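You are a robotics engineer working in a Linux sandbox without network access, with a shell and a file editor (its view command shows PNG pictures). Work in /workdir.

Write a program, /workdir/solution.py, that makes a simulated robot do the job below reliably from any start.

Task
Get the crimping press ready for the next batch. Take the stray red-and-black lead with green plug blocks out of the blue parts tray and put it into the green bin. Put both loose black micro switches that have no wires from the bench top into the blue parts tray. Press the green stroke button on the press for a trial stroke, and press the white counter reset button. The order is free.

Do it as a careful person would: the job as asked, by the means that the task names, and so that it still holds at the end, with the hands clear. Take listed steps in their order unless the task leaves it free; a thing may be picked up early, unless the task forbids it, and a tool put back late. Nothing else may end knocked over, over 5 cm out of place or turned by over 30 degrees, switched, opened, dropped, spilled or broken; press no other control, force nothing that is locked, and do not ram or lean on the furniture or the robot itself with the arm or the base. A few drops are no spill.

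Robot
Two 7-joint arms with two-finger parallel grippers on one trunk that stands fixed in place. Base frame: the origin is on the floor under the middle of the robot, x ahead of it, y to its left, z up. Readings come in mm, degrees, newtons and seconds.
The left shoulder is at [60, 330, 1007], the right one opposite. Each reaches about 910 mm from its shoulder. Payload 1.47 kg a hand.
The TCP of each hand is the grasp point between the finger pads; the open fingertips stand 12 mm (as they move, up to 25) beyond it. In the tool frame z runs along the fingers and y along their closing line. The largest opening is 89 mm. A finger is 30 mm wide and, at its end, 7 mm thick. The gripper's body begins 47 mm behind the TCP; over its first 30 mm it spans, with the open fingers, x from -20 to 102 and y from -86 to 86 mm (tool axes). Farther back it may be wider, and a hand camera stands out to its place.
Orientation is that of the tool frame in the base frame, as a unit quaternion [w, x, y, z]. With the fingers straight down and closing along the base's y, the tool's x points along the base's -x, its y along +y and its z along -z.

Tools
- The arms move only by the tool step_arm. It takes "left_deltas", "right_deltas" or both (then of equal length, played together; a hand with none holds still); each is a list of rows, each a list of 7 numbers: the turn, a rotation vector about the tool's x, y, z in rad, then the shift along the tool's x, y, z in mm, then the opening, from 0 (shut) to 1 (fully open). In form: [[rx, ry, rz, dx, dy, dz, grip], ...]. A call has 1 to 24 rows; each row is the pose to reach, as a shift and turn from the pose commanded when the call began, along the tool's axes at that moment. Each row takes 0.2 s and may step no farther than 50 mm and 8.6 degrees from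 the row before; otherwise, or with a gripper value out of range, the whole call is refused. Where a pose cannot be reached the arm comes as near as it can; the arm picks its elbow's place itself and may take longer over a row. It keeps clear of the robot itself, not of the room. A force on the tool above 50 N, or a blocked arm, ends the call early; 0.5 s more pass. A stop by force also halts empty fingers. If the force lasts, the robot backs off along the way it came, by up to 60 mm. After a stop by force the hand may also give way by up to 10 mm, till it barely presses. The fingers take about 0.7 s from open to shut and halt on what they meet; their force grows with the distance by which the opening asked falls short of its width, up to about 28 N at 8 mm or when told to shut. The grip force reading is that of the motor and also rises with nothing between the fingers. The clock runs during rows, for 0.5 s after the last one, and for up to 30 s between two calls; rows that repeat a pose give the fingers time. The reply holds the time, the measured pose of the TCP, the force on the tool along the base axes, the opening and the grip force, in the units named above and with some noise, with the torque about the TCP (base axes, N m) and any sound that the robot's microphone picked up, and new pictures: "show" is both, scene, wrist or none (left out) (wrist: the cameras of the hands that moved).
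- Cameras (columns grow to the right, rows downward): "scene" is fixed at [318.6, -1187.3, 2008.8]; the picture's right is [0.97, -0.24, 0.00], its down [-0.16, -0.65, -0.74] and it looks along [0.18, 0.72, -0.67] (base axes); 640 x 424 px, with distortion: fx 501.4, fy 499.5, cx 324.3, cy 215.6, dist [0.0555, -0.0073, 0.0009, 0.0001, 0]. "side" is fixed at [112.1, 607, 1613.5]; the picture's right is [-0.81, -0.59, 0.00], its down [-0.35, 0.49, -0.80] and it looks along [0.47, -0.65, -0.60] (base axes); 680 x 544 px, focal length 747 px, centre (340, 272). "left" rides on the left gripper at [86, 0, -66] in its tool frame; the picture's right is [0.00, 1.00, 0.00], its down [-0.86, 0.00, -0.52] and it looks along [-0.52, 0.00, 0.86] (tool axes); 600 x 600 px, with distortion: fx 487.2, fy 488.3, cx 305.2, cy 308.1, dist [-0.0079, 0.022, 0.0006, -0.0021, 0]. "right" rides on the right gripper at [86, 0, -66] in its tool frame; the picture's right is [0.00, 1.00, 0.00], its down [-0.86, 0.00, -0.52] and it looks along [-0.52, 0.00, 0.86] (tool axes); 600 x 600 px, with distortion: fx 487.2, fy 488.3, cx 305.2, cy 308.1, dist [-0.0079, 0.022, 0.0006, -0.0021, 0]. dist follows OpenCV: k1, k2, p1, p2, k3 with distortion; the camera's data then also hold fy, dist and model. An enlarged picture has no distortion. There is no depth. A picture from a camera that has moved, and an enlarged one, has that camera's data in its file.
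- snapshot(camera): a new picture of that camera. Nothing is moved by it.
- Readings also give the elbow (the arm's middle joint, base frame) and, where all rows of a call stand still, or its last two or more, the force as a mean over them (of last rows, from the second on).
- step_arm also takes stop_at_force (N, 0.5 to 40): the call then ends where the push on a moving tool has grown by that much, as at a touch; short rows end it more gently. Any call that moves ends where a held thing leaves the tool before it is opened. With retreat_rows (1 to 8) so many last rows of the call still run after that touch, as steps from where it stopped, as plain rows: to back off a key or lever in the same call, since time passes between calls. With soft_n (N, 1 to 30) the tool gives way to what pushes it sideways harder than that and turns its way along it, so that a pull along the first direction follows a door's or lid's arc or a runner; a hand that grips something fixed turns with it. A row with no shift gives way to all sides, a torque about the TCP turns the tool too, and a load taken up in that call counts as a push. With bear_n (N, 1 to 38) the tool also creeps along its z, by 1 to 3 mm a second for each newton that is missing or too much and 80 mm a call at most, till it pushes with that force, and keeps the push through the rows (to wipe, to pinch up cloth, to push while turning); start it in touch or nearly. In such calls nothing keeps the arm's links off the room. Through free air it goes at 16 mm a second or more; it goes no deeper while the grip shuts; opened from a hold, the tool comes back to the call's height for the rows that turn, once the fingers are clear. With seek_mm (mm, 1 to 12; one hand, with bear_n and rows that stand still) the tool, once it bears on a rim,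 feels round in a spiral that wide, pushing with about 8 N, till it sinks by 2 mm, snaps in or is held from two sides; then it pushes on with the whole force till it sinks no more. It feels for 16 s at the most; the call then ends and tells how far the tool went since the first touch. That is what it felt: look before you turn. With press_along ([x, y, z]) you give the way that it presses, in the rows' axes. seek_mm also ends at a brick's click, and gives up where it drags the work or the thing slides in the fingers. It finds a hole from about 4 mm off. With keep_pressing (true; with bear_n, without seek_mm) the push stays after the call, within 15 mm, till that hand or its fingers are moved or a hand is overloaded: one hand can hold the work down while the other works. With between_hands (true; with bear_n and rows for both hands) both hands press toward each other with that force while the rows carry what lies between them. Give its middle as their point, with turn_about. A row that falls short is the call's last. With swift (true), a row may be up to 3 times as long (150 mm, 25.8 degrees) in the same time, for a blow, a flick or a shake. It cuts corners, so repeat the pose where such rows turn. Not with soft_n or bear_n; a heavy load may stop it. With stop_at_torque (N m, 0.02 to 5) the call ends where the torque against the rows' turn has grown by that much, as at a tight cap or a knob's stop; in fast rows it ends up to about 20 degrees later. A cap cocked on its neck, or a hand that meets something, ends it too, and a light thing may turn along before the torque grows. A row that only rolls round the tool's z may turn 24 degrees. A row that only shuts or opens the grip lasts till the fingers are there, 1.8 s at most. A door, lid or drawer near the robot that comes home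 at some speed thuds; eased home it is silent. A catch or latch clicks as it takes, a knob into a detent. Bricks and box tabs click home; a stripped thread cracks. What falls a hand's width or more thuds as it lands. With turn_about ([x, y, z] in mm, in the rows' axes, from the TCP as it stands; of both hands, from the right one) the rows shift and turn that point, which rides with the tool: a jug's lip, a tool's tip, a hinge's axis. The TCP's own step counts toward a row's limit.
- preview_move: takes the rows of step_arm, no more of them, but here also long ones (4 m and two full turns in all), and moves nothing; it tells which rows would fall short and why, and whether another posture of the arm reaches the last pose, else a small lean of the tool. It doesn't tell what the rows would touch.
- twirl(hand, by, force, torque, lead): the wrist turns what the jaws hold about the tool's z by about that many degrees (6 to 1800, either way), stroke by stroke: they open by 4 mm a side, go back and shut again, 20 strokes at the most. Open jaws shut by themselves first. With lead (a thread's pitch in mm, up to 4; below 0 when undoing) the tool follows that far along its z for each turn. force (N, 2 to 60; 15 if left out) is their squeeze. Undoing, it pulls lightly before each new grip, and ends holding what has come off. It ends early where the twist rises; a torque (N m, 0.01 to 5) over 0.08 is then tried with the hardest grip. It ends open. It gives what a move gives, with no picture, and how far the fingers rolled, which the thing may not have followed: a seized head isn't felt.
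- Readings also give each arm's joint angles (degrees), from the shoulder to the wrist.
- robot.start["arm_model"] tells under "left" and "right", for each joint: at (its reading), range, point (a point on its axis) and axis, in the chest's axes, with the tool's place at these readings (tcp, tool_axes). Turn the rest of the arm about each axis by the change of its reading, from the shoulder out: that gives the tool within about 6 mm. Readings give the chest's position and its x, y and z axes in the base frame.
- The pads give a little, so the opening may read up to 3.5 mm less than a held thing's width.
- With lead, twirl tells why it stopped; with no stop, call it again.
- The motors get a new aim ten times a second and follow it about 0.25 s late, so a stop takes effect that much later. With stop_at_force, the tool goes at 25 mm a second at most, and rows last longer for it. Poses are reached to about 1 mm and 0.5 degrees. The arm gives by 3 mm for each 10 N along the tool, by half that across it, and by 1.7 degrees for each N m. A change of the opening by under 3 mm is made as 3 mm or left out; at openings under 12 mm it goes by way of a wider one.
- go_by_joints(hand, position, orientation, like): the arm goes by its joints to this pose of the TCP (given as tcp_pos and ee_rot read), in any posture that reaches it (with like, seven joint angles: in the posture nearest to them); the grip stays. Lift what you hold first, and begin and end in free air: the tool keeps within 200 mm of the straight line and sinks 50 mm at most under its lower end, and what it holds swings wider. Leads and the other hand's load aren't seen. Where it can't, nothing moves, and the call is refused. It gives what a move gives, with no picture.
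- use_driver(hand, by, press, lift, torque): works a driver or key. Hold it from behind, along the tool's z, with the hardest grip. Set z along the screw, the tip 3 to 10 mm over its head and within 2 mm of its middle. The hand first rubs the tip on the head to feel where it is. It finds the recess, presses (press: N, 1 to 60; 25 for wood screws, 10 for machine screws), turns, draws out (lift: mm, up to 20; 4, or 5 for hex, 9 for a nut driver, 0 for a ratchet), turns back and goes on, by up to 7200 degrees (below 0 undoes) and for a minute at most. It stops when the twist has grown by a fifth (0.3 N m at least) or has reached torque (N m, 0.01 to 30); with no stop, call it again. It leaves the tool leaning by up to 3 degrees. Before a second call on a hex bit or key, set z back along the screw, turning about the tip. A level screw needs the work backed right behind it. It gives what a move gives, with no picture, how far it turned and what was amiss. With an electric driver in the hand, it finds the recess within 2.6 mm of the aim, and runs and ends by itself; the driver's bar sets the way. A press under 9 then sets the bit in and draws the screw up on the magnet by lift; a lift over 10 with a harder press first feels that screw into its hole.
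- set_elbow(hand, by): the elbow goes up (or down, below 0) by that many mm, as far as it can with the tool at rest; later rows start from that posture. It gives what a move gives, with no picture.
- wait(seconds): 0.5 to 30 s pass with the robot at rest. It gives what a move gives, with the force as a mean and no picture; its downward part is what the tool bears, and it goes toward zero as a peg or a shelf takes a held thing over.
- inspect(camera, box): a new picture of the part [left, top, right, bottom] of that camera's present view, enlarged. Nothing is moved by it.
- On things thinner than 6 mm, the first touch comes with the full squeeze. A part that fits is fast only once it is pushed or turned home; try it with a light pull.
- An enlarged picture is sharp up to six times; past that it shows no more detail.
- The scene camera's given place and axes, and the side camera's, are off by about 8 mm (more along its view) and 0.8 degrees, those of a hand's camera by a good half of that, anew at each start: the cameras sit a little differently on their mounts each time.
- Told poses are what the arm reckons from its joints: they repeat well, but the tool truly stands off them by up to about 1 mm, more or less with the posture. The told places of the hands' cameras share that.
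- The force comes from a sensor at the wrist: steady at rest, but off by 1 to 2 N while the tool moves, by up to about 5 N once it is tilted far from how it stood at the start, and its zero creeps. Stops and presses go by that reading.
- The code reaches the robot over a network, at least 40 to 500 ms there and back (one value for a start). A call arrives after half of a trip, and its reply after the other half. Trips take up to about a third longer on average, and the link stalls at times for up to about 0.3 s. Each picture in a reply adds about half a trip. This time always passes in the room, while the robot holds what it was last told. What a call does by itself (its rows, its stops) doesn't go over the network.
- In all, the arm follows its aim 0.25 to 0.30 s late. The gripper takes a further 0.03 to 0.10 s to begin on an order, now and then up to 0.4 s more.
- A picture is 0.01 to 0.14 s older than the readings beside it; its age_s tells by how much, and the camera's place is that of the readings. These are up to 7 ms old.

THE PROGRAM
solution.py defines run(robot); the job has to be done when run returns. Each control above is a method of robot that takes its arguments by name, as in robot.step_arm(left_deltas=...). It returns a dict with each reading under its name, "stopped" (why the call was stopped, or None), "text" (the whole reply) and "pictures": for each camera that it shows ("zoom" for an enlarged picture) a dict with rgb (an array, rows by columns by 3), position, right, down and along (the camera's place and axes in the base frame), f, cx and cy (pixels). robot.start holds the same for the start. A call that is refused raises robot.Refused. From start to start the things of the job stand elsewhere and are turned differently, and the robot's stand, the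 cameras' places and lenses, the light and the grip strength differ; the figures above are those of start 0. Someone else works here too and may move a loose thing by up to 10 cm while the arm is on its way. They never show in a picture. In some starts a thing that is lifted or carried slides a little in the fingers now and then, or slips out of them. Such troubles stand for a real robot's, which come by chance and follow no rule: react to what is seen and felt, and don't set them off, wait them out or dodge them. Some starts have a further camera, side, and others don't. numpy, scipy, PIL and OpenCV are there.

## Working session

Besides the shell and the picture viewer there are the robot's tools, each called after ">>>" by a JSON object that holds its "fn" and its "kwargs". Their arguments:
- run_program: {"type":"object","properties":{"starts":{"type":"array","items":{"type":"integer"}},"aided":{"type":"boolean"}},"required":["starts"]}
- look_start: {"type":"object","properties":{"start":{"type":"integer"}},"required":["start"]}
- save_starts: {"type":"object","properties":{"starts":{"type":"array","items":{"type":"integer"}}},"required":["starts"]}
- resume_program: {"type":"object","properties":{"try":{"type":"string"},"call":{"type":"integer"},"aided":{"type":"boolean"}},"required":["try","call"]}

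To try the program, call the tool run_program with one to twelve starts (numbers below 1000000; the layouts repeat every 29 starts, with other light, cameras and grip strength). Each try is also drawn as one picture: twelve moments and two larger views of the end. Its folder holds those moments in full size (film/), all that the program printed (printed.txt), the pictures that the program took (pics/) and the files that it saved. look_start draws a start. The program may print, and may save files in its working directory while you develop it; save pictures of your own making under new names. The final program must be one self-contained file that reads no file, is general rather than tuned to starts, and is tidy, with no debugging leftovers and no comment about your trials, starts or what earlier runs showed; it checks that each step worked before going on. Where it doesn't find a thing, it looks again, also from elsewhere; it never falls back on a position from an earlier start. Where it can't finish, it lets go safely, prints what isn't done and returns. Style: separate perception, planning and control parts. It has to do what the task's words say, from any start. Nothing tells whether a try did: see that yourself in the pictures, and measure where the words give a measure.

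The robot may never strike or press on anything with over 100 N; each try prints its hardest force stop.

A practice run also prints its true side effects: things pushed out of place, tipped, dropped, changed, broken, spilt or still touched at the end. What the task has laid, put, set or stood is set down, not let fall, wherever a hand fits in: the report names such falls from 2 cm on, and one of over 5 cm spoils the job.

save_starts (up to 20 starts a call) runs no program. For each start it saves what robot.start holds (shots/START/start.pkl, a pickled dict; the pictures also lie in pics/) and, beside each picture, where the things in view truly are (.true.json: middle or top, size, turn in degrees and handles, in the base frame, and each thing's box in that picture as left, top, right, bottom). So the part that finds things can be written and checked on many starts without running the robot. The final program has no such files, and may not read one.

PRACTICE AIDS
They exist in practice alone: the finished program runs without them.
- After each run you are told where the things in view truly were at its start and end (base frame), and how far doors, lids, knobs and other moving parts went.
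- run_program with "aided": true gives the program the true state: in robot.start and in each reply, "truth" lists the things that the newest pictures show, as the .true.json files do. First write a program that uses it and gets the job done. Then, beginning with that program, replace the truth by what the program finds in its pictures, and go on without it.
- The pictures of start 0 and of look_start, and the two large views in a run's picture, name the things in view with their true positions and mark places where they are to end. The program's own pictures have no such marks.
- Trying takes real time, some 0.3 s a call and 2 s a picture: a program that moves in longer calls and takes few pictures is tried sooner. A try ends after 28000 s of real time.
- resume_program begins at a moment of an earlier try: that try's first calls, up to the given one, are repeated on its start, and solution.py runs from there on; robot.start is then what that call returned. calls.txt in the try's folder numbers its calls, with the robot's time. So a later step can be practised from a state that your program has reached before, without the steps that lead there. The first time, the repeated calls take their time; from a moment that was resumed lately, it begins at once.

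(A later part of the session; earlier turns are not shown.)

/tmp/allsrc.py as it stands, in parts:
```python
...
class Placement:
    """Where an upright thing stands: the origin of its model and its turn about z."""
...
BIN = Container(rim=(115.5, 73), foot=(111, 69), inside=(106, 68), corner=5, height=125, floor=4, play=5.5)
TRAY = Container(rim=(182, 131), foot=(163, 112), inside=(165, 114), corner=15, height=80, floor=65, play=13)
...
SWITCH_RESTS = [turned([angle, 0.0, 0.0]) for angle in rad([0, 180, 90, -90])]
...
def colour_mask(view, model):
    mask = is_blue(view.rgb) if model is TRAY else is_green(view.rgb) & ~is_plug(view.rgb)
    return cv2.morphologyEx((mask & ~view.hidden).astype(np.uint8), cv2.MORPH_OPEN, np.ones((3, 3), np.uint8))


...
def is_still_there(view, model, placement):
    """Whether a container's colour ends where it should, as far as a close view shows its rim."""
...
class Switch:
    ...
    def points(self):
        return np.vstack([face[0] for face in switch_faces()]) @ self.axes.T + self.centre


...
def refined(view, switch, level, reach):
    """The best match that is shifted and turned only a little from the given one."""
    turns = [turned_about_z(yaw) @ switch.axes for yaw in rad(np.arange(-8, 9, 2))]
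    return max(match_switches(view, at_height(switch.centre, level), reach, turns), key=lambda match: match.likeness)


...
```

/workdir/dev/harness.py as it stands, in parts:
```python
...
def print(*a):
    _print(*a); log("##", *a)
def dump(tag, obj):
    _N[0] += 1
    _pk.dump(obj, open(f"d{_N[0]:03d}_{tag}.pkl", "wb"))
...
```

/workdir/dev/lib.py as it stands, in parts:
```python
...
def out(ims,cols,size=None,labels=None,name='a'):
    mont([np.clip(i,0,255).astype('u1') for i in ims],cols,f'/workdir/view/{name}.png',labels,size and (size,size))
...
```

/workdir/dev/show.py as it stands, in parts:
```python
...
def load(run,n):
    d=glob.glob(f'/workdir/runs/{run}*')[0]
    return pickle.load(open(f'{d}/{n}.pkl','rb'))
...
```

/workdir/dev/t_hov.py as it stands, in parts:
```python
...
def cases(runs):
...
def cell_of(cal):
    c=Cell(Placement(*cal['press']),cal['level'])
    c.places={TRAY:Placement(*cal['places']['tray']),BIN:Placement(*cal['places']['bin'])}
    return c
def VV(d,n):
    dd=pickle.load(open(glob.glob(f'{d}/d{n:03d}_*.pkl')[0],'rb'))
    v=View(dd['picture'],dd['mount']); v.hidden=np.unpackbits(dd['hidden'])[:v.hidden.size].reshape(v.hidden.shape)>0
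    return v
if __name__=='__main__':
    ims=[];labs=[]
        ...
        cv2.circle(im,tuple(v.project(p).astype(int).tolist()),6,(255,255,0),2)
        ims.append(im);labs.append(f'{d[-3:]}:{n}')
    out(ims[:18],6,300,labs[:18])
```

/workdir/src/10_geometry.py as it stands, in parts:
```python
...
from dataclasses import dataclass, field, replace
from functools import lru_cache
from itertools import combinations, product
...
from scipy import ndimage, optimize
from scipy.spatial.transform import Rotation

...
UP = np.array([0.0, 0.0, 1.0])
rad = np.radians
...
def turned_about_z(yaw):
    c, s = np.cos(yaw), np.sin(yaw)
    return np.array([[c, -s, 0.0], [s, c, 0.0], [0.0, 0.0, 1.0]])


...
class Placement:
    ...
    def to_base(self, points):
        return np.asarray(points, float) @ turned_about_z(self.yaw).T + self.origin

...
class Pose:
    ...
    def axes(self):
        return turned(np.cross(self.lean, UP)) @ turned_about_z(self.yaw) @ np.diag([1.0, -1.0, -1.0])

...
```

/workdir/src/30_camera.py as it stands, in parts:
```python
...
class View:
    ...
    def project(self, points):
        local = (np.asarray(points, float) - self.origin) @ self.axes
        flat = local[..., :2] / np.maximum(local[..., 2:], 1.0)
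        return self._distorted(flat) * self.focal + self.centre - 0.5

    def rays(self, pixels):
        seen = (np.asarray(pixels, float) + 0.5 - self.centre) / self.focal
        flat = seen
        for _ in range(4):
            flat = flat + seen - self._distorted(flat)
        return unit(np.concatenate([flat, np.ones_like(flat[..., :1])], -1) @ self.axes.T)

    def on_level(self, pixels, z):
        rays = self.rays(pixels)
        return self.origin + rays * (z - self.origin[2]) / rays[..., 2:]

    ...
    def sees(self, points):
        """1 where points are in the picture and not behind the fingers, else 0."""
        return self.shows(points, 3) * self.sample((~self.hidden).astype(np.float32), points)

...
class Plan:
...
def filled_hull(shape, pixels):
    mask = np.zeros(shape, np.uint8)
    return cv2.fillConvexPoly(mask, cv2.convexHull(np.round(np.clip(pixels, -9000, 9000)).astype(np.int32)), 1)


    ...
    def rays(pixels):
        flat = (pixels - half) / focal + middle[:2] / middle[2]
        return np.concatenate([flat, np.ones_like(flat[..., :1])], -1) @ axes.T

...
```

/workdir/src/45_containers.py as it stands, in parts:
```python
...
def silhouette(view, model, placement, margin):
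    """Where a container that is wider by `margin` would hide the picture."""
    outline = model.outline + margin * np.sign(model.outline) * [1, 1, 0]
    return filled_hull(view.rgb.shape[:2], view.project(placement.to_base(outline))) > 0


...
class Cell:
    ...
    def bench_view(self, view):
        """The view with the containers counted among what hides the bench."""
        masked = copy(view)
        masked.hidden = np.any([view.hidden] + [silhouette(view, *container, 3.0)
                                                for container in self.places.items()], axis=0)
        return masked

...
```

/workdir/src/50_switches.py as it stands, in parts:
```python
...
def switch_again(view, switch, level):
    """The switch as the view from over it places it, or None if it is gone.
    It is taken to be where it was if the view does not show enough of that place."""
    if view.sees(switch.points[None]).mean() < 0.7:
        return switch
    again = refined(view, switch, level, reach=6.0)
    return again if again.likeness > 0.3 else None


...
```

View /workdir/view/a.png

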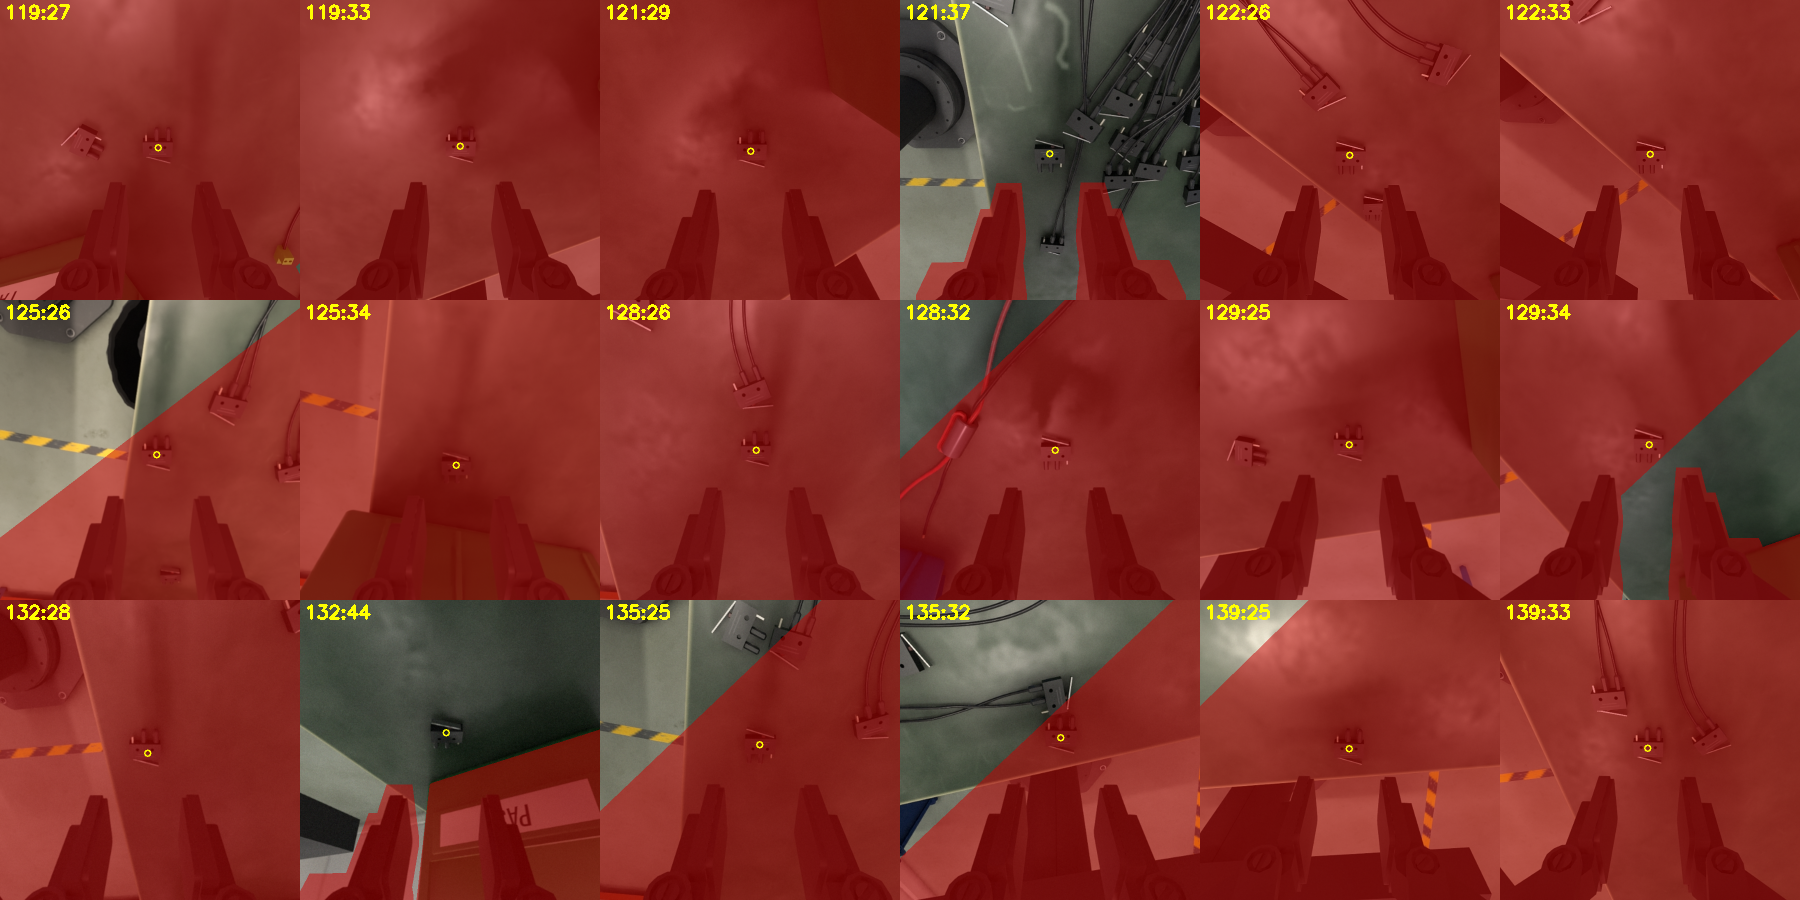

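```bash
cd /workdir
python3 - <<'E'
import re
def sub(f,a,b):
    s=open(f).read(); assert s.count(a)==1,(f,a,s.count(a)); open(f,'w').write(s.replace(a,b))
sub('src/45_containers.py','''    outline = model.outline + margin * np.sign(model.outline) * [1, 1, 0]
    return filled_hull(view.rgb.shape[:2], view.project(placement.to_base(outline))) > 0
''','''    return view.covered_by(placement.to_base(model.outline + margin * np.sign(model.outline) * [1, 1, 0]))
''')
sub('src/30_camera.py','''    def on_level(self, pixels, z):''','''    @cached_property
    def all_rays(self):
        return self.rays(np.stack(np.meshgrid(*map(np.arange, self.size)), -1))

    def covered_by(self, points):
        """The pixels whose rays meet the hull of some points, which may reach behind the camera."""
        faces = ConvexHull(np.vstack([points, self.origin]) - self.origin).equations
        return np.all(self.all_rays @ faces[np.abs(faces[:, 3]) < 1e-6, :3].T <= 0, axis=-1)

    def on_level(self, pixels, z):''')
sub('src/10_geometry.py','from functools import lru_cache','from functools import cached_property, lru_cache')
sub('src/10_geometry.py','from scipy.spatial.transform','from scipy.spatial import ConvexHull\nfrom scipy.spatial.transform')
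E
cd dev && python3 --version && cat > t_hov2.py <<'E'
from t_hov import *
def switch_of(l):
    m=re.search(r'\[([^\[\]]*)\] y(-?\d+) up\[([^\]]*)\]',l)
    if not m: return None
    p=np.array(m.group(1).split(),float); y=rad(float(m.group(2))); up=np.array(m.group(3).replace('-',' -').split(),float)
    rest=[r for r in SWITCH_RESTS if np.allclose(r[2].round(),up)][0]
    return Switch(p,turned_about_z(y)@rest,0.7)
if __name__=='__main__':
    ims=[];labs=[]
    for d,n,cal,l in cases(sys.argv[1:]):
        v=VV(d,n); c=cell_of(cal); t=time.time(); b=c.bench_view(v); t=time.time()-t
        sw=switch_of(l)
        if sw is None: print(d,l); continue
        vis=b.sees(sw.points[None]).mean()
        a=refined(b,sw,cal['level'],6.0)
        right=v.axes[:,0]; fw=np.cross(UP,right)
        # what an empty bench scores nearby
        off=[refined(b,replace(sw,centre=sw.centre+s),cal['level'],6.0).likeness for s in (right*25,-right*25,fw*25,fw*12,right*12)]
        print(d[-12:],n,f'vis{vis:.2f} s{a.likeness:.2f} across{(a.centre-sw.centre)@right:5.1f} along{(a.centre-sw.centre)@fw:5.1f}','END' if sw.stands_on_end else '',np.round(off,2),f'{t:.2f}s')
        im=v.rgb.copy(); im[b.hidden]=im[b.hidden]//2+[100,0,0]
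        cv2.circle(im,tuple(v.project(a.centre).astype(int).tolist()),6,(255,255,0),2)
        ims.append(im);labs.append(f'{d[-3:]}:{n}')
    out(ims[:18],6,300,labs[:18])
E
python3 t_hov2.py 012 017 008 013
```

```text
Python 3.13.15
012_start119 27 vis1.00 s0.69 across -0.4 along  0.4  [0.04 0.04 0.03 0.13 0.18] 0.20s
012_start119 33 vis1.00 s0.69 across  0.0 along  0.0  [0.05 0.03 0.04 0.16 0.22] 0.16s
012_start121 29 vis1.00 s0.67 across  0.3 along  0.8  [0.04 0.03 0.04 0.15 0.29] 0.14s
012_start121 37 vis1.00 s0.65 across -0.0 along  0.0  [0.16 0.03 0.01 0.11 0.21] 0.13s
012_start122 26 vis1.00 s0.67 across  0.6 along -0.6  [0.03 0.03 0.05 0.23 0.27] 0.13s
012_start122 33 vis1.00 s0.64 across  0.5 along -0.6  [0.03 0.05 0.   0.21 0.27] 0.14s
012_start125 26 vis1.00 s0.65 across  0.0 along  0.0  [0.04 0.15 0.09 0.16 0.22] 0.14s
012_start125 34 vis1.00 s0.64 across -0.5 along -0.3  [0.04 0.05 0.01 0.15 0.16] 0.13s
012_start128 26 vis1.00 s0.67 across -0.5 along -0.3  [0.03 0.04 0.1  0.14 0.21] 0.14s
012_start128 32 vis1.00 s0.66 across  0.4 along -0.8  [0.04 0.03 0.05 0.24 0.29] 0.13s
012_start129 25 vis1.00 s0.69 across -0.9 along  0.2  [0.04 0.04 0.04 0.14 0.23] 0.13s
012_start129 34 vis1.00 s0.65 across -0.7 along  0.6  [0.04 0.05 0.01 0.23 0.22] 0.13s
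012_start132 28 vis1.00 s0.62 across -1.9 along  2.6  [0.03 0.05 0.03 0.15 0.18] 0.13s
012_start132 44 vis1.00 s0.62 across  0.0 along  0.0  [0.08 0.05 0.03 0.22 0.14] 0.12s
012_start135 25 vis1.00 s0.61 across  0.1 along  0.8  [0.03 0.04 0.01 0.16 0.16] 0.13s
012_start135 32 vis1.00 s0.60 across  0.1 along  1.3  [0.08 0.05 0.11 0.21 0.2 ] 0.13s
012_start139 25 vis1.00 s0.65 across -0.4 along  0.4  [0.04 0.03 0.03 0.13 0.2 ] 0.13s
012_start139 33 vis1.00 s0.71 across  0.3 along  0.5  [0.07 0.03 0.05 0.13 0.23] 0.13s
012_start140 25 vis1.00 s0.71 across  0.4 along -0.2  [0.04 0.04 0.03 0.15 0.2 ] 0.13s
012_start140 31 vis1.00 s0.73 across  0.0 along  0.0  [0.08 0.04 0.03 0.22 0.22] 0.15s
012_start141 26 vis1.00 s0.72 across  0.3 along -0.3  [0.04 0.03 0.02 0.14 0.25] 0.14s
012_start141 32 vis1.00 s0.67 across -0.7 along -0.6  [0.04 0.03 0.02 0.15 0.24] 0.13s
013_start119 27 vis1.00 s0.69 across -0.0 along  0.4  [0.05 0.04 0.03 0.13 0.19] 0.14s
013_start119 33 vis1.00 s0.70 across  0.0 along  0.0  [0.04 0.03 0.03 0.15 0.22] 0.13s
013_start128 27 vis1.00 s0.67 across  0.1 along -1.1  [0.04 0.03 0.04 0.21 0.29] 0.13s
013_start128 34 vis1.00 s0.68 across  0.3 along -0.8  [0.04 0.04 0.1  0.15 0.21] 0.13s
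013_start132 41 vis1.00 s0.63 across  0.2 along -0.4  [0.09 0.05 0.03 0.26 0.16] 0.12s
013_start132 47 vis1.00 s0.64 across -1.3 along  1.1  [0.04 0.06 0.03 0.14 0.21] 0.13s
013_start139 25 vis1.00 s0.66 across -0.7 along -1.3  [0.03 0.04 0.05 0.15 0.2 ] 0.20s
013_start139 33 vis1.00 s0.70 across  0.0 along  0.0  [0.07 0.03 0.05 0.14 0.22] 0.19s
017_start152 25 vis1.00 s0.53 across -1.1 along -1.2  [0.13 0.05 0.08 0.14 0.2 ] 0.13s
017_start152 34 vis1.00 s0.54 across -0.0 along  0.0  [0.04 0.05 0.06 0.18 0.25] 0.13s
017_start153 27 vis1.00 s0.65 across -0.0 along  0.0  [0.04 0.04 0.04 0.17 0.21] 0.12s
017_start153 38 vis1.00 s0.54 across -0.0 along  0.0 END [0.09 0.12 0.24 0.24 0.13] 0.13s
/017_start37 28 vis1.00 s0.61 across  0.4 along -0.7  [0.04 0.03 0.03 0.12 0.18] 0.14s
/017_start37 45 vis1.00 s0.51 across  0.4 along -0.7 END [0.09 0.07 0.19 0.26 0.13] 0.13s
s/017_start8 25 vis1.00 s0.61 across  0.0 along  0.0  [0.03 0.06 0.04 0.14 0.17] 0.14s
s/017_start8 46 vis1.00 s0.47 across  0.4 along  1.1 END [0.08 0.07 0.18 0.27 0.1 ] 0.14s
```

View /workdir/view/a.png

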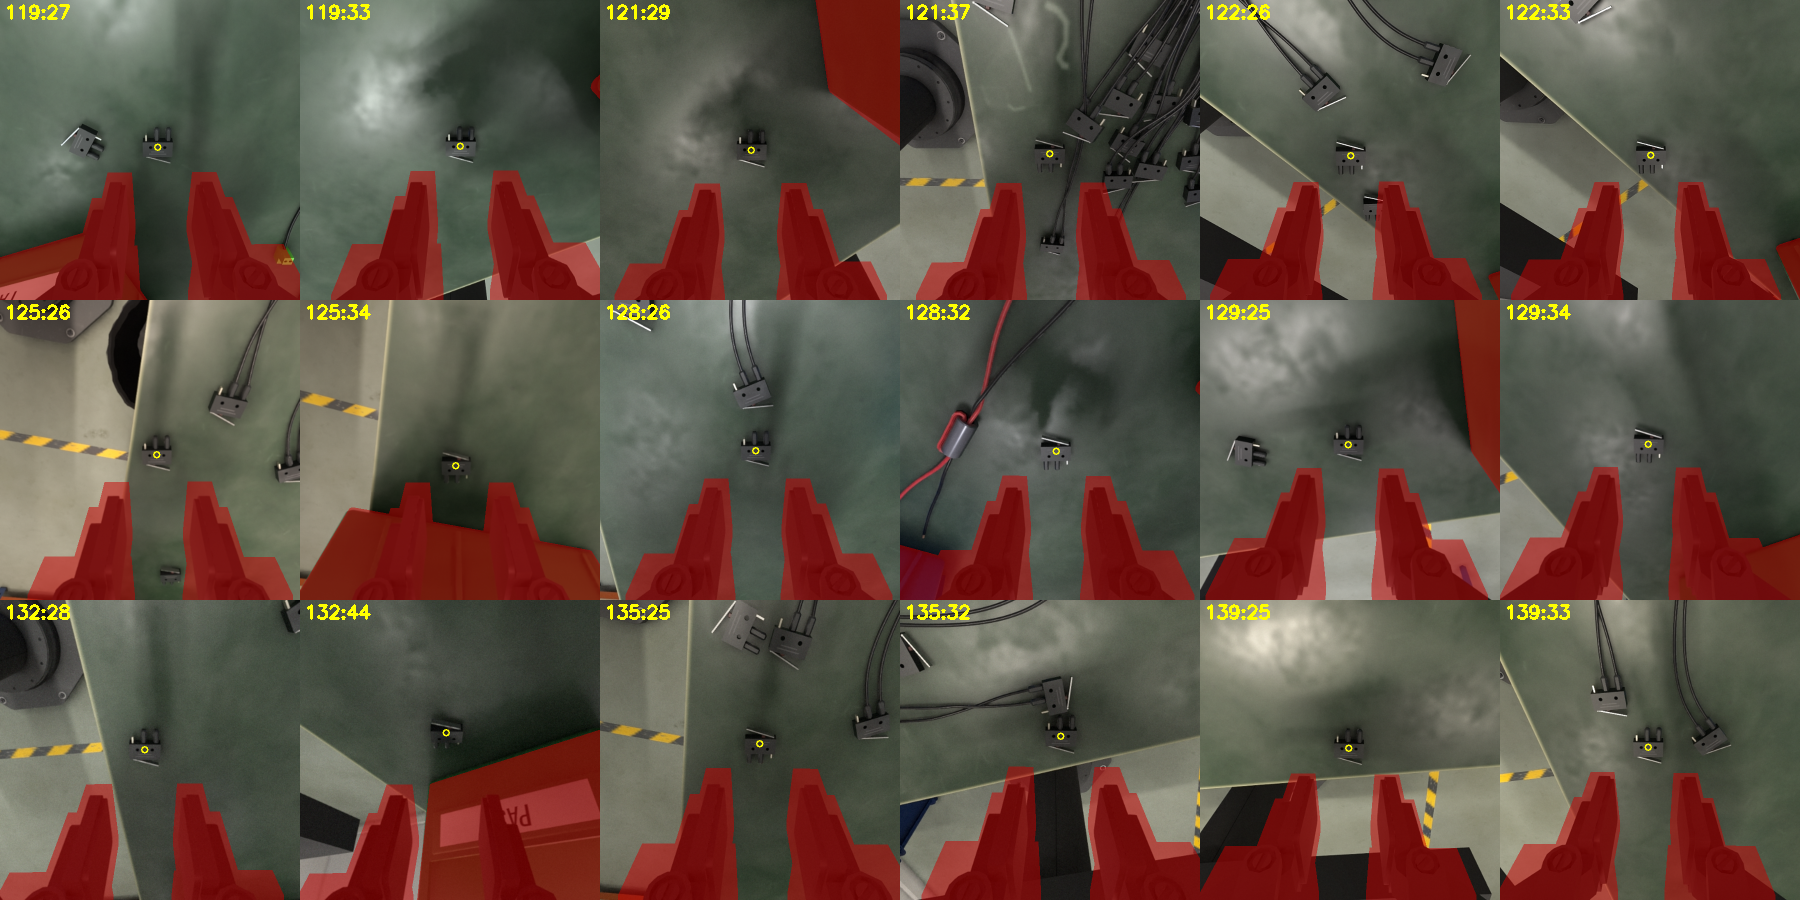

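```bash
cd /workdir && sed -i 's/return again if again.likeness > 0.3 else None/return again if again.likeness > 0.35 else None/' src/50_switches.py && cd dev && cat > t_still.py <<'E'
from t_hov import *
def still_cases(runs):
    for d in sorted(sum([glob.glob(f'/workdir/runs/{r}*') for r in runs],[])):
        if not os.path.exists(d+'/log.txt'): continue
        L=open(d+'/log.txt').read().split('\n')
        cals=sorted(glob.glob(d+'/d*_cal.pkl')); last=None; model=None
        for i,l in enumerate(L):
            if l.startswith('  look'): last=int(l.split()[1])
            if l.startswith('> plan_into_bin'): model=BIN
            if l.startswith('> plan_into_tray') or l.startswith('> plan_drawing_nearer') and 'None' not in l: model=TRAY
            if l.startswith('> is_still_there'):
                cal=[c for c in cals if int(os.path.basename(c)[1:4])<last][-1]
                yield d,last,pickle.load(open(cal,'rb')),model,l
def one(a):
    d,n,cal,name,l=a; model=BIN if name=='bin' else TRAY
    v=VV(d,n); p=cell_of(cal).places[model]
    def t(x,y,w=0): return is_still_there(v,model,Placement(p.to_base([x,y,0]),p.yaw+rad(w)))
    f=lambda *a: 'T' if t(*a) else '.'
    k=1 if model is BIN else 2
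    return f"{d[-12:]} {n} {name:4s} was {l.split()[-1]:5s} now {f(0,0)}  x "+''.join(f(s,0) for s in (-90,-50,-25*k,-12*k,-3*k,3*k,12*k,25*k,50,90))+' y '+''.join(f(0,s) for s in (-90,-50,-25*k,-12*k,-3*k,3*k,12*k,25*k,50,90))+' turn '+''.join(f(0,0,s) for s in (-15,-7,7,15))
if __name__=='__main__':
    import multiprocessing as mp
    C=[(d,n,cal,'bin' if m is BIN else 'tray',l) for d,n,cal,m,l in still_cases(sys.argv[1:])]
    with mp.get_context('spawn').Pool(os.cpu_count()) as P: R=P.map(one,C)
    print('\n'.join(r for r in R if ' bin ' in r)); print('\n'.join(r for r in R if ' tray ' in r))
E
nproc; time python3 t_still.py 012 013 014 017 008
```

```text
2
/008_start11 19 bin  was True  now T  x .TTTTT.... y .T..TT.... turn ....
/008_start20 19 bin  was True  now T  x .TTTTT.... y ....TT.... turn ..T.
/008_start27 19 bin  was True  now T  x .TTTTTT... y ....TT.... turn ..T.
/008_start61 19 bin  was True  now T  x .TTTTTT... y ....TT.... turn ..T.
/008_start67 19 bin  was True  now T  x .TTTTTT... y ....TT.... turn .TT.
/008_start68 19 bin  was True  now T  x .TTTTTTT.. y ....TT.... turn .TT.
/008_start70 19 bin  was True  now T  x .TTTTT.... y ....TT.... turn ..T.
/008_start71 19 bin  was True  now T  x .TTTTTTT.. y ....TT.... turn .TT.
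/008_start73 19 bin  was True  now T  x .TTTTTT... y ....TT.... turn ....
/008_start75 19 bin  was True  now T  x .TTTTTTTT. y ....TT.... turn .TT.
/008_start76 19 bin  was True  now T  x .TTTTTT... y ....TT.... turn ..T.
s/008_start8 19 bin  was True  now T  x ...TTTTTT. y ....TT.... turn .TT.
012_start119 19 bin  was True  now T  x .TTTTTT... y ....TT.... turn ..T.
012_start121 21 bin  was True  now T  x ...TTTTTT. y ....TT.... turn ..T.
012_start122 20 bin  was True  now T  x .TTTTTT... y ....TT.... turn ....
012_start125 19 bin  was True  now T  x .TTTTT.... y ....TT.... turn ..T.
012_start128 19 bin  was True  now T  x .TTTTTT... y ....TT.... turn ..T.
012_start129 19 bin  was True  now T  x .TTTTTTT.. y ....TT.... turn .TT.
012_start132 21 bin  was True  now T  x .TTTTT.... y ....TT.... turn ..T.
012_start135 19 bin  was True  now T  x ...TTTTTT. y ....TT.... turn ..T.
012_start139 19 bin  was True  now T  x ...TTTTTT. y ....TT.... turn .TT.
012_start140 19 bin  was True  now T  x .TTTTTT... y ....TT.... turn .TT.
012_start141 19 bin  was True  now T  x ...TTTTTT. y ....TT.... turn .TT.
013_start119 19 bin  was True  now T  x .TTTTTT... y ....TT.... turn ..T.
013_start128 19 bin  was True  now T  x .TTTTTT... y ....TT.... turn ..T.
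013_start132 32 bin  was True  now T  x .TTTTTTT.. y ....TT.... turn .TT.
013_start139 19 bin  was True  now T  x ...TTTTTT. y ....TT.... turn ..T.
014_start121 21 bin  was True  now T  x ...TTTTTT. y ....TT.... turn .TT.
014_start132 21 bin  was True  now T  x .TTTTTT... y ....TT.... turn .TT.
/014_start16 21 bin  was True  now T  x .TTTTTT... y ....TT.... turn ..T.
s/014_start5 32 bin  was True  now T  x ..TTTTTTT. y ....TT.... turn .T..
s/014_start5 45 bin  was True  now T  x ..TTTTTTT. y ....TT.... turn .TT.
s/014_start5 58 bin  was True  now T  x ..TTTTTTT. y ....TT.... turn .TT.
s/014_start5 71 bin  was True  now T  x ..TTTTTTT. y ....TT.... turn .T..
s/014_start5 84 bin  was True  now T  x ..TTTTTTT. y ....TT.... turn .T..
s/014_start5 97 bin  was True  now T  x ..TTTTTTT. y ....TT.... turn .T..
017_start152 19 bin  was True  now T  x .TTTTTTTT. y ....TT.... turn .TT.
017_start153 19 bin  was True  now T  x ...TTTTTT. y ....TT.... turn .TT.
/017_start37 19 bin  was True  now T  x ...TTTTTT. y ....TT.... turn ..T.
s/017_start8 19 bin  was True  now T  x ...TTTTTT. y ....TT.... turn .TT.
/008_start11 28 tray was True  now T  x TTT.TT.... y ....TT.TTT turn .TT.
/008_start11 36 tray was True  now T  x TTTTTT.... y ....TT.... turn TTTT
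/008_start20 26 tray was True  now T  x TTT.TT.... y ....TTTTTT turn .TT.
/008_start20 32 tray was True  now T  x .TTTTTTTT. y ....TT.... turn TTTT
/008_start27 28 tray was True  now T  x .TTTTTT... y ....TT.... turn .TT.
/008_start27 34 tray was True  now T  x ....TTTTTT y TTT.TT.... turn .TT.
/008_start61 26 tray was True  now T  x TTT.TT.... y ....TTTTTT turn .TT.
/008_start61 34 tray was True  now T  x TTTTTT.... y ....TTT... turn TTT.
/008_start67 27 tray was True  now T  x TTTTTT.... y ....TT.... turn TTT.
/008_start67 35 tray was True  now T  x ....TT.... y ...TTTTTT. turn .TT.
/008_start68 26 tray was True  now T  x TTT.TT.... y ....TTTTTT turn .TT.
/008_start68 34 tray was True  now T  x TTTTTTT... y ....TT.... turn TTT.
/008_start70 28 tray was True  now T  x TTT.TT.... y ....TTTTTT turn .TT.
/008_start70 34 tray was True  now T  x TTTTTTT... y ....TT.... turn TTTT
/008_start71 26 tray was True  now T  x TTT.TT.... y ....TTTTTT turn .TT.
/008_start71 35 tray was True  now T  x TTTTTT.... y ....TT.... turn TTT.
/008_start73 28 tray was True  now T  x TTTTTT.... y ....TTTTT. turn .TT.
/008_start73 34 tray was True  now T  x .TTTTTTTT. y ....TT.... turn .TT.
/008_start75 26 tray was True  now T  x TTTTTT.... y ....TTTTTT turn TTT.
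/008_start75 34 tray was True  now T  x TTTTTT.... y ....TT.... turn TTTT
/008_start76 26 tray was True  now T  x TTTTTT.... y ....TT.TT. turn .TT.
/008_start76 35 tray was True  now T  x .TTTTTTTT. y ....TT.... turn .TT.
s/008_start8 29 tray was True  now T  x TTTTTTT... y ....TT.TT. turn TTT.
s/008_start8 43 tray was True  now T  x ...TTTTTTT y ....TT.... turn .TTT
012_start119 28 tray was True  now T  x TTTTTT.... y ....TT...T turn .TT.
012_start119 34 tray was True  now T  x ...TTTTTT. y ....TT.... turn .TTT
012_start121 30 tray was True  now T  x .TT.TT.... y ....TTTTTT turn TTT.
012_start121 38 tray was True  now T  x TTTTTT.... y ....TT.TT. turn TTTT
012_start122 27 tray was True  now T  x TTTTTT.... y ....TT.TT. turn TTT.
012_start122 34 tray was True  now T  x .TTTTTT... y ....TT.... turn TTTT
012_start125 27 tray was True  now T  x TTTTTTT... y ....TT.... turn TTT.
012_start125 35 tray was True  now T  x TTTTTT.... y ....TT...T turn .TT.
012_start128 27 tray was True  now T  x TTTTTT.... y ....TT.TTT turn .TT.
012_start128 33 tray was True  now T  x TTTTTT.... y ....TTT... turn TTTT
012_start129 26 tray was True  now T  x TTT.TT.... y ....TTTTT. turn .TT.
012_start129 35 tray was True  now T  x TTTTTT.... y ....TT.... turn TTT.
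012_start135 26 tray was True  now T  x TTTTTT.... y ....TT...T turn TTT.
012_start135 33 tray was True  now T  x ...TTTTTT. y ....TT.... turn .TTT
012_start139 26 tray was True  now T  x TTT.TT.... y ....TTTTT. turn .TT.
012_start139 34 tray was True  now T  x TTTTTT.... y ....TT.... turn TTT.
012_start140 26 tray was True  now T  x TTTTTT.... y ....TT.TT. turn .TT.
012_start140 32 tray was True  now T  x TTTTTT.... y ....TT.TT. turn TTTT
012_start141 27 tray was True  now T  x TTTTTT.... y ....TT.TT. turn TTT.
012_start141 33 tray was True  now T  x TTT.TT.... y ....TTT... turn TTTT
013_start119 28 tray was True  now T  x TTTTTT.... y ....TT...T turn .TT.
013_start128 28 tray was True  now T  x TTT.TT.... y ....TTTTTT turn .TT.
013_start128 35 tray was True  now T  x TTTTTTT... y ....TT.... turn TTTT
013_start132 42 tray was True  now T  x TTTTTT.... y ....TTTTTT turn .TT.
013_start132 48 tray was True  now T  x TTTTTT.... y ....TT.TT. turn TTTT
013_start139 26 tray was True  now T  x TTT.TT.... y ....TTTTT. turn .T..
013_start139 34 tray was True  now T  x TTTTTT.... y ....TT.... turn TTT.
014_start121 18 tray was True  now T  x TTTTTT.... y ....TT.... turn .TT.
014_start132 18 tray was True  now T  x TTTTTT.... y ....TTT... turn .TT.
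/014_start16 18 tray was True  now T  x TTTTTT.... y ....TT.... turn .TT.
s/014_start5 29 tray was True  now T  x TTTTTT.... y ....TT.... turn .TT.
017_start152 26 tray was True  now T  x .TTTTTTTT. y ....TT.... turn TTT.
017_start152 35 tray was True  now T  x TTTTTT.... y ....TT.... turn .TT.
017_start153 28 tray was True  now T  x TTTTTT.... y ....TTTTT. turn TTT.
017_start153 39 tray was True  now T  x .TTTTTT... y ....TT.... turn TTTT
/017_start37 29 tray was True  now T  x TTTTTTT... y ....TTTTT. turn TTT.
/017_start37 46 tray was True  now T  x .TTTTTT... y ....TT.... turn TTTT
s/017_start8 26 tray was True  now T  x TTTTTTT... y ....TT.TT. turn TTT.
s/017_start8 47 tray was True  now T  x .TTTTTT... y ....TT.... turn TTTT
real	2m57.866s
user	4m34.515s
sys	1m11.918s
```

```bash
cd /workdir/dev && cat > t_still2.py <<'E'
from t_still import *
C=list(still_cases(['012','017']))
sel=[c for c in C if c[3] is BIN][:6]+[c for c in C if c[3] is TRAY][:12]
ims=[];labs=[]
for d,n,cal,model,l in sel:
    v=VV(d,n); p=cell_of(cal).places[model]; im=v.rgb.copy()
    for m,col in ((-model.play-6,(255,255,0)),(-model.play,(255,255,0)),(model.play,(255,0,255)),(-50,(0,255,255))):
        s=silhouette(v,model,p,m).astype('u1'); im[cv2.morphologyEx(s,cv2.MORPH_GRADIENT,np.ones((3,3)))>0]=col
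    ims.append(im);labs.append(f'{d[-3:]}:{n}')
out(ims,6,300,labs)
E
python3 t_still2.py
```

```text
(no output)
```

View /workdir/view/a.png

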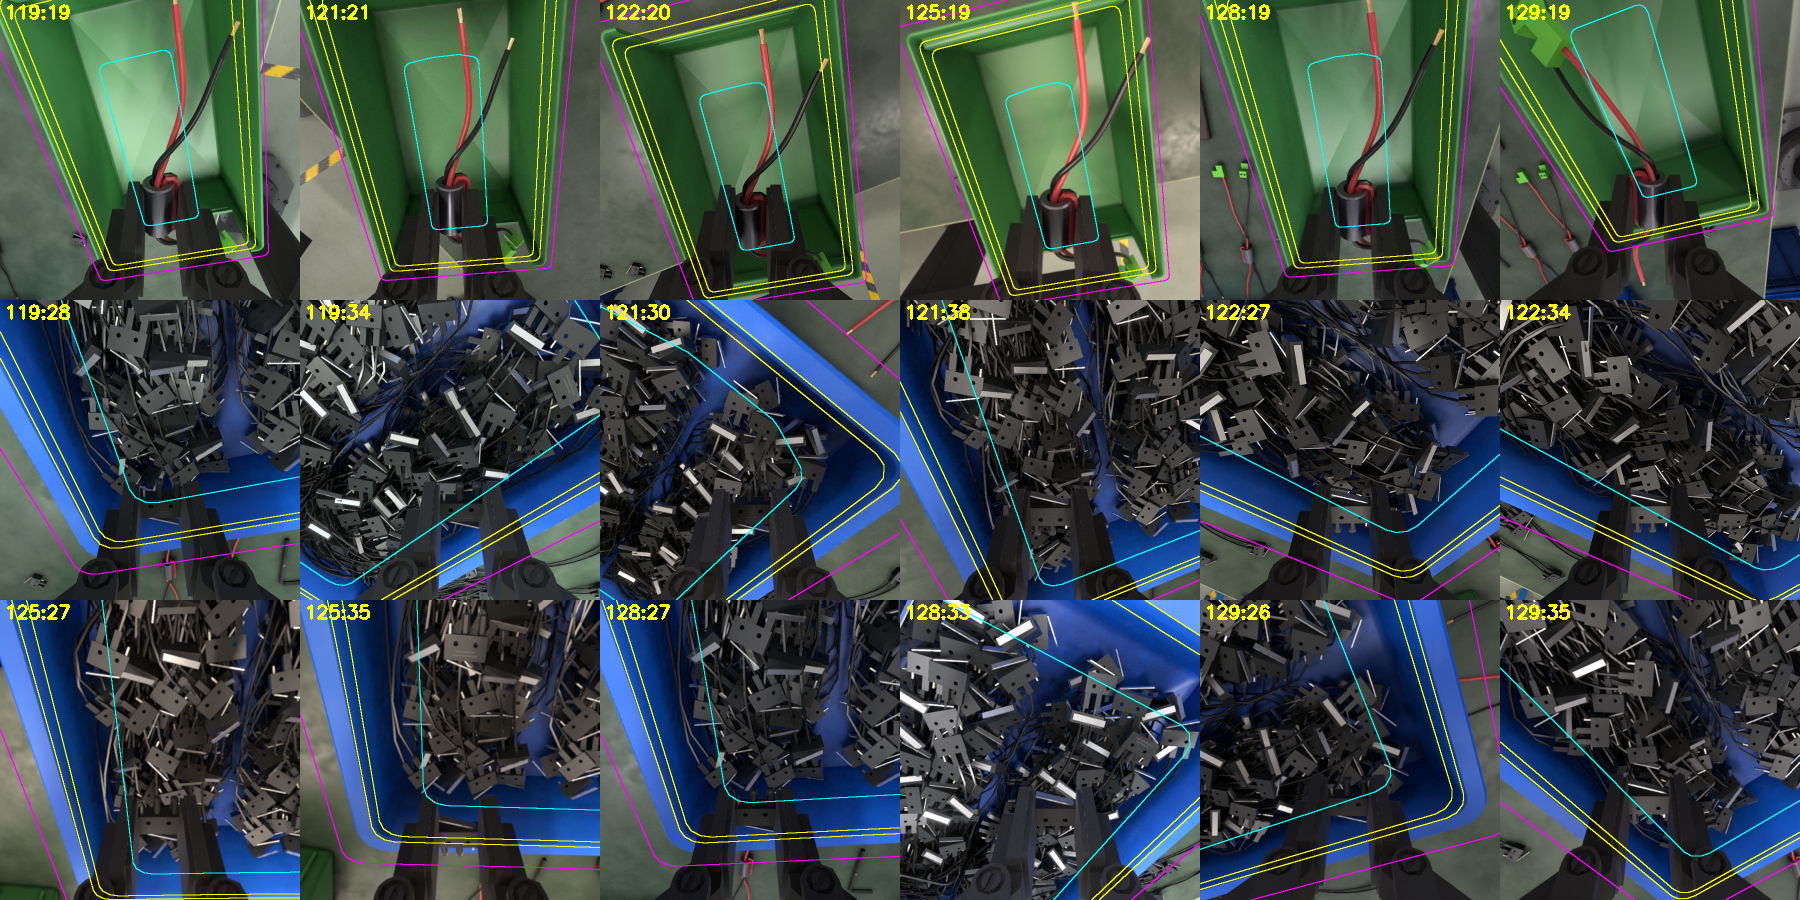

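```bash
cd /workdir/dev && cat > t_still3.py <<'E'
import os
os.environ['OMP_NUM_THREADS']=os.environ['OPENBLAS_NUM_THREADS']='1'
from t_still import *
SH=[(0,0),(-1,0),(1,0),(0,-1),(0,1)]
def one(a):
    d,n,cal,name,l=a; model=BIN if name=='bin' else TRAY
    v=VV(d,n); p=cell_of(cal).places[model]; mask=colour_mask(v,model)>0
    v.all_rays=v.all_rays[::2,::2].astype('f4'); mask=mask[::2,::2]; hid=v.hidden[::2,::2]
    def t(x,y):
        q=Placement(p.to_base([x,y,0]),p.yaw)
        deep,inner,outer,far=(silhouette(v,model,q,m) for m in (-model.play-6,-model.play,model.play,model.play+8))
        own=mask&far
        hull=filled_hull(mask.shape,np.argwhere(own)[:,::-1])>0 if own.any() else own
        return 4*int((own&~outer).sum()),4*int((inner&~deep&~hid&~hull).sum())
    small=3 if model is BIN else 6
    big=(20,40,70) if model is BIN else (45,70,95)
    return name,d[-12:],n,[t(small*x,small*y) for x,y in SH],[[t(s*x,s*y) for s in big] for x,y in SH[1:]]
if __name__=='__main__':
    import multiprocessing as mp
    C=[(d,n,cal,'bin' if m is BIN else 'tray',l) for d,n,cal,m,l in still_cases(sys.argv[1:])]
    with mp.get_context('spawn').Pool(2) as P: R=P.map(one,C)
    pickle.dump(R,open('/tmp/still.pkl','wb'))
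    for name in ('bin','tray'):
        A=np.array([r[3] for r in R if r[0]==name]); B=np.array([r[4] for r in R if r[0]==name])
        print(name,'true spill',np.percentile(A[:,0,0],[50,90,100]),'lack',np.percentile(A[:,0,1],[50,90,100]))
        print(name,'small spill',np.percentile(A[:,1:,0],[50,90,100]),'lack',np.percentile(A[:,1:,1],[50,90,100]))
        for ts,tl in ((200,600),(300,1000),(500,1500),(800,2500)):
            print(ts,tl,'false',((A[...,0]>ts)|(A[...,1]>tl)).mean(0).round(2),'caught',((B[...,0]>ts)|(B[...,1]>tl)).mean(0).round(2).tolist())
E
time python3 t_still3.py 012 013 014 017 008
```

```text
bin true spill [  0.  139.6 204. ] lack [ 408.   468.4 1060. ]
bin small spill [  0. 154. 392.] lack [ 412.   468.4 1584. ]
200 600 false [0.1  0.12 0.1  0.12 0.12] caught [[0.8, 0.98, 1.0], [0.98, 0.98, 1.0], [1.0, 1.0, 1.0], [1.0, 1.0, 1.0]]
300 1000 false [0.02 0.02 0.02 0.02 0.05] caught [[0.72, 0.82, 1.0], [0.92, 0.98, 1.0], [1.0, 1.0, 1.0], [1.0, 1.0, 1.0]]
500 1500 false [0.   0.02 0.   0.   0.  ] caught [[0.35, 0.8, 1.0], [0.65, 0.95, 1.0], [1.0, 1.0, 0.95], [1.0, 1.0, 1.0]]
800 2500 false [0. 0. 0. 0. 0.] caught [[0.32, 0.5, 1.0], [0.48, 0.78, 1.0], [1.0, 1.0, 0.85], [1.0, 1.0, 0.98]]
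tray true spill [0. 0. 0.] lack [0. 0. 0.]
tray small spill [0. 0. 8.] lack [  0.   0. 144.]
200 600 false [0. 0. 0. 0. 0.] caught [[0.48, 0.44, 0.46], [0.89, 0.95, 0.95], [1.0, 0.98, 0.94], [0.97, 0.95, 0.92]]
300 1000 false [0. 0. 0. 0. 0.] caught [[0.32, 0.27, 0.3], [0.89, 0.94, 0.95], [1.0, 0.94, 0.78], [0.9, 0.89, 0.81]]
500 1500 false [0. 0. 0. 0. 0.] caught [[0.22, 0.22, 0.19], [0.86, 0.94, 0.95], [1.0, 0.9, 0.71], [0.73, 0.62, 0.67]]
800 2500 false [0. 0. 0. 0. 0.] caught [[0.11, 0.14, 0.1], [0.84, 0.92, 0.94], [0.98, 0.81, 0.62], [0.24, 0.32, 0.46]]
real	0m31.381s
user	0m57.228s
sys	0m1.970s
```

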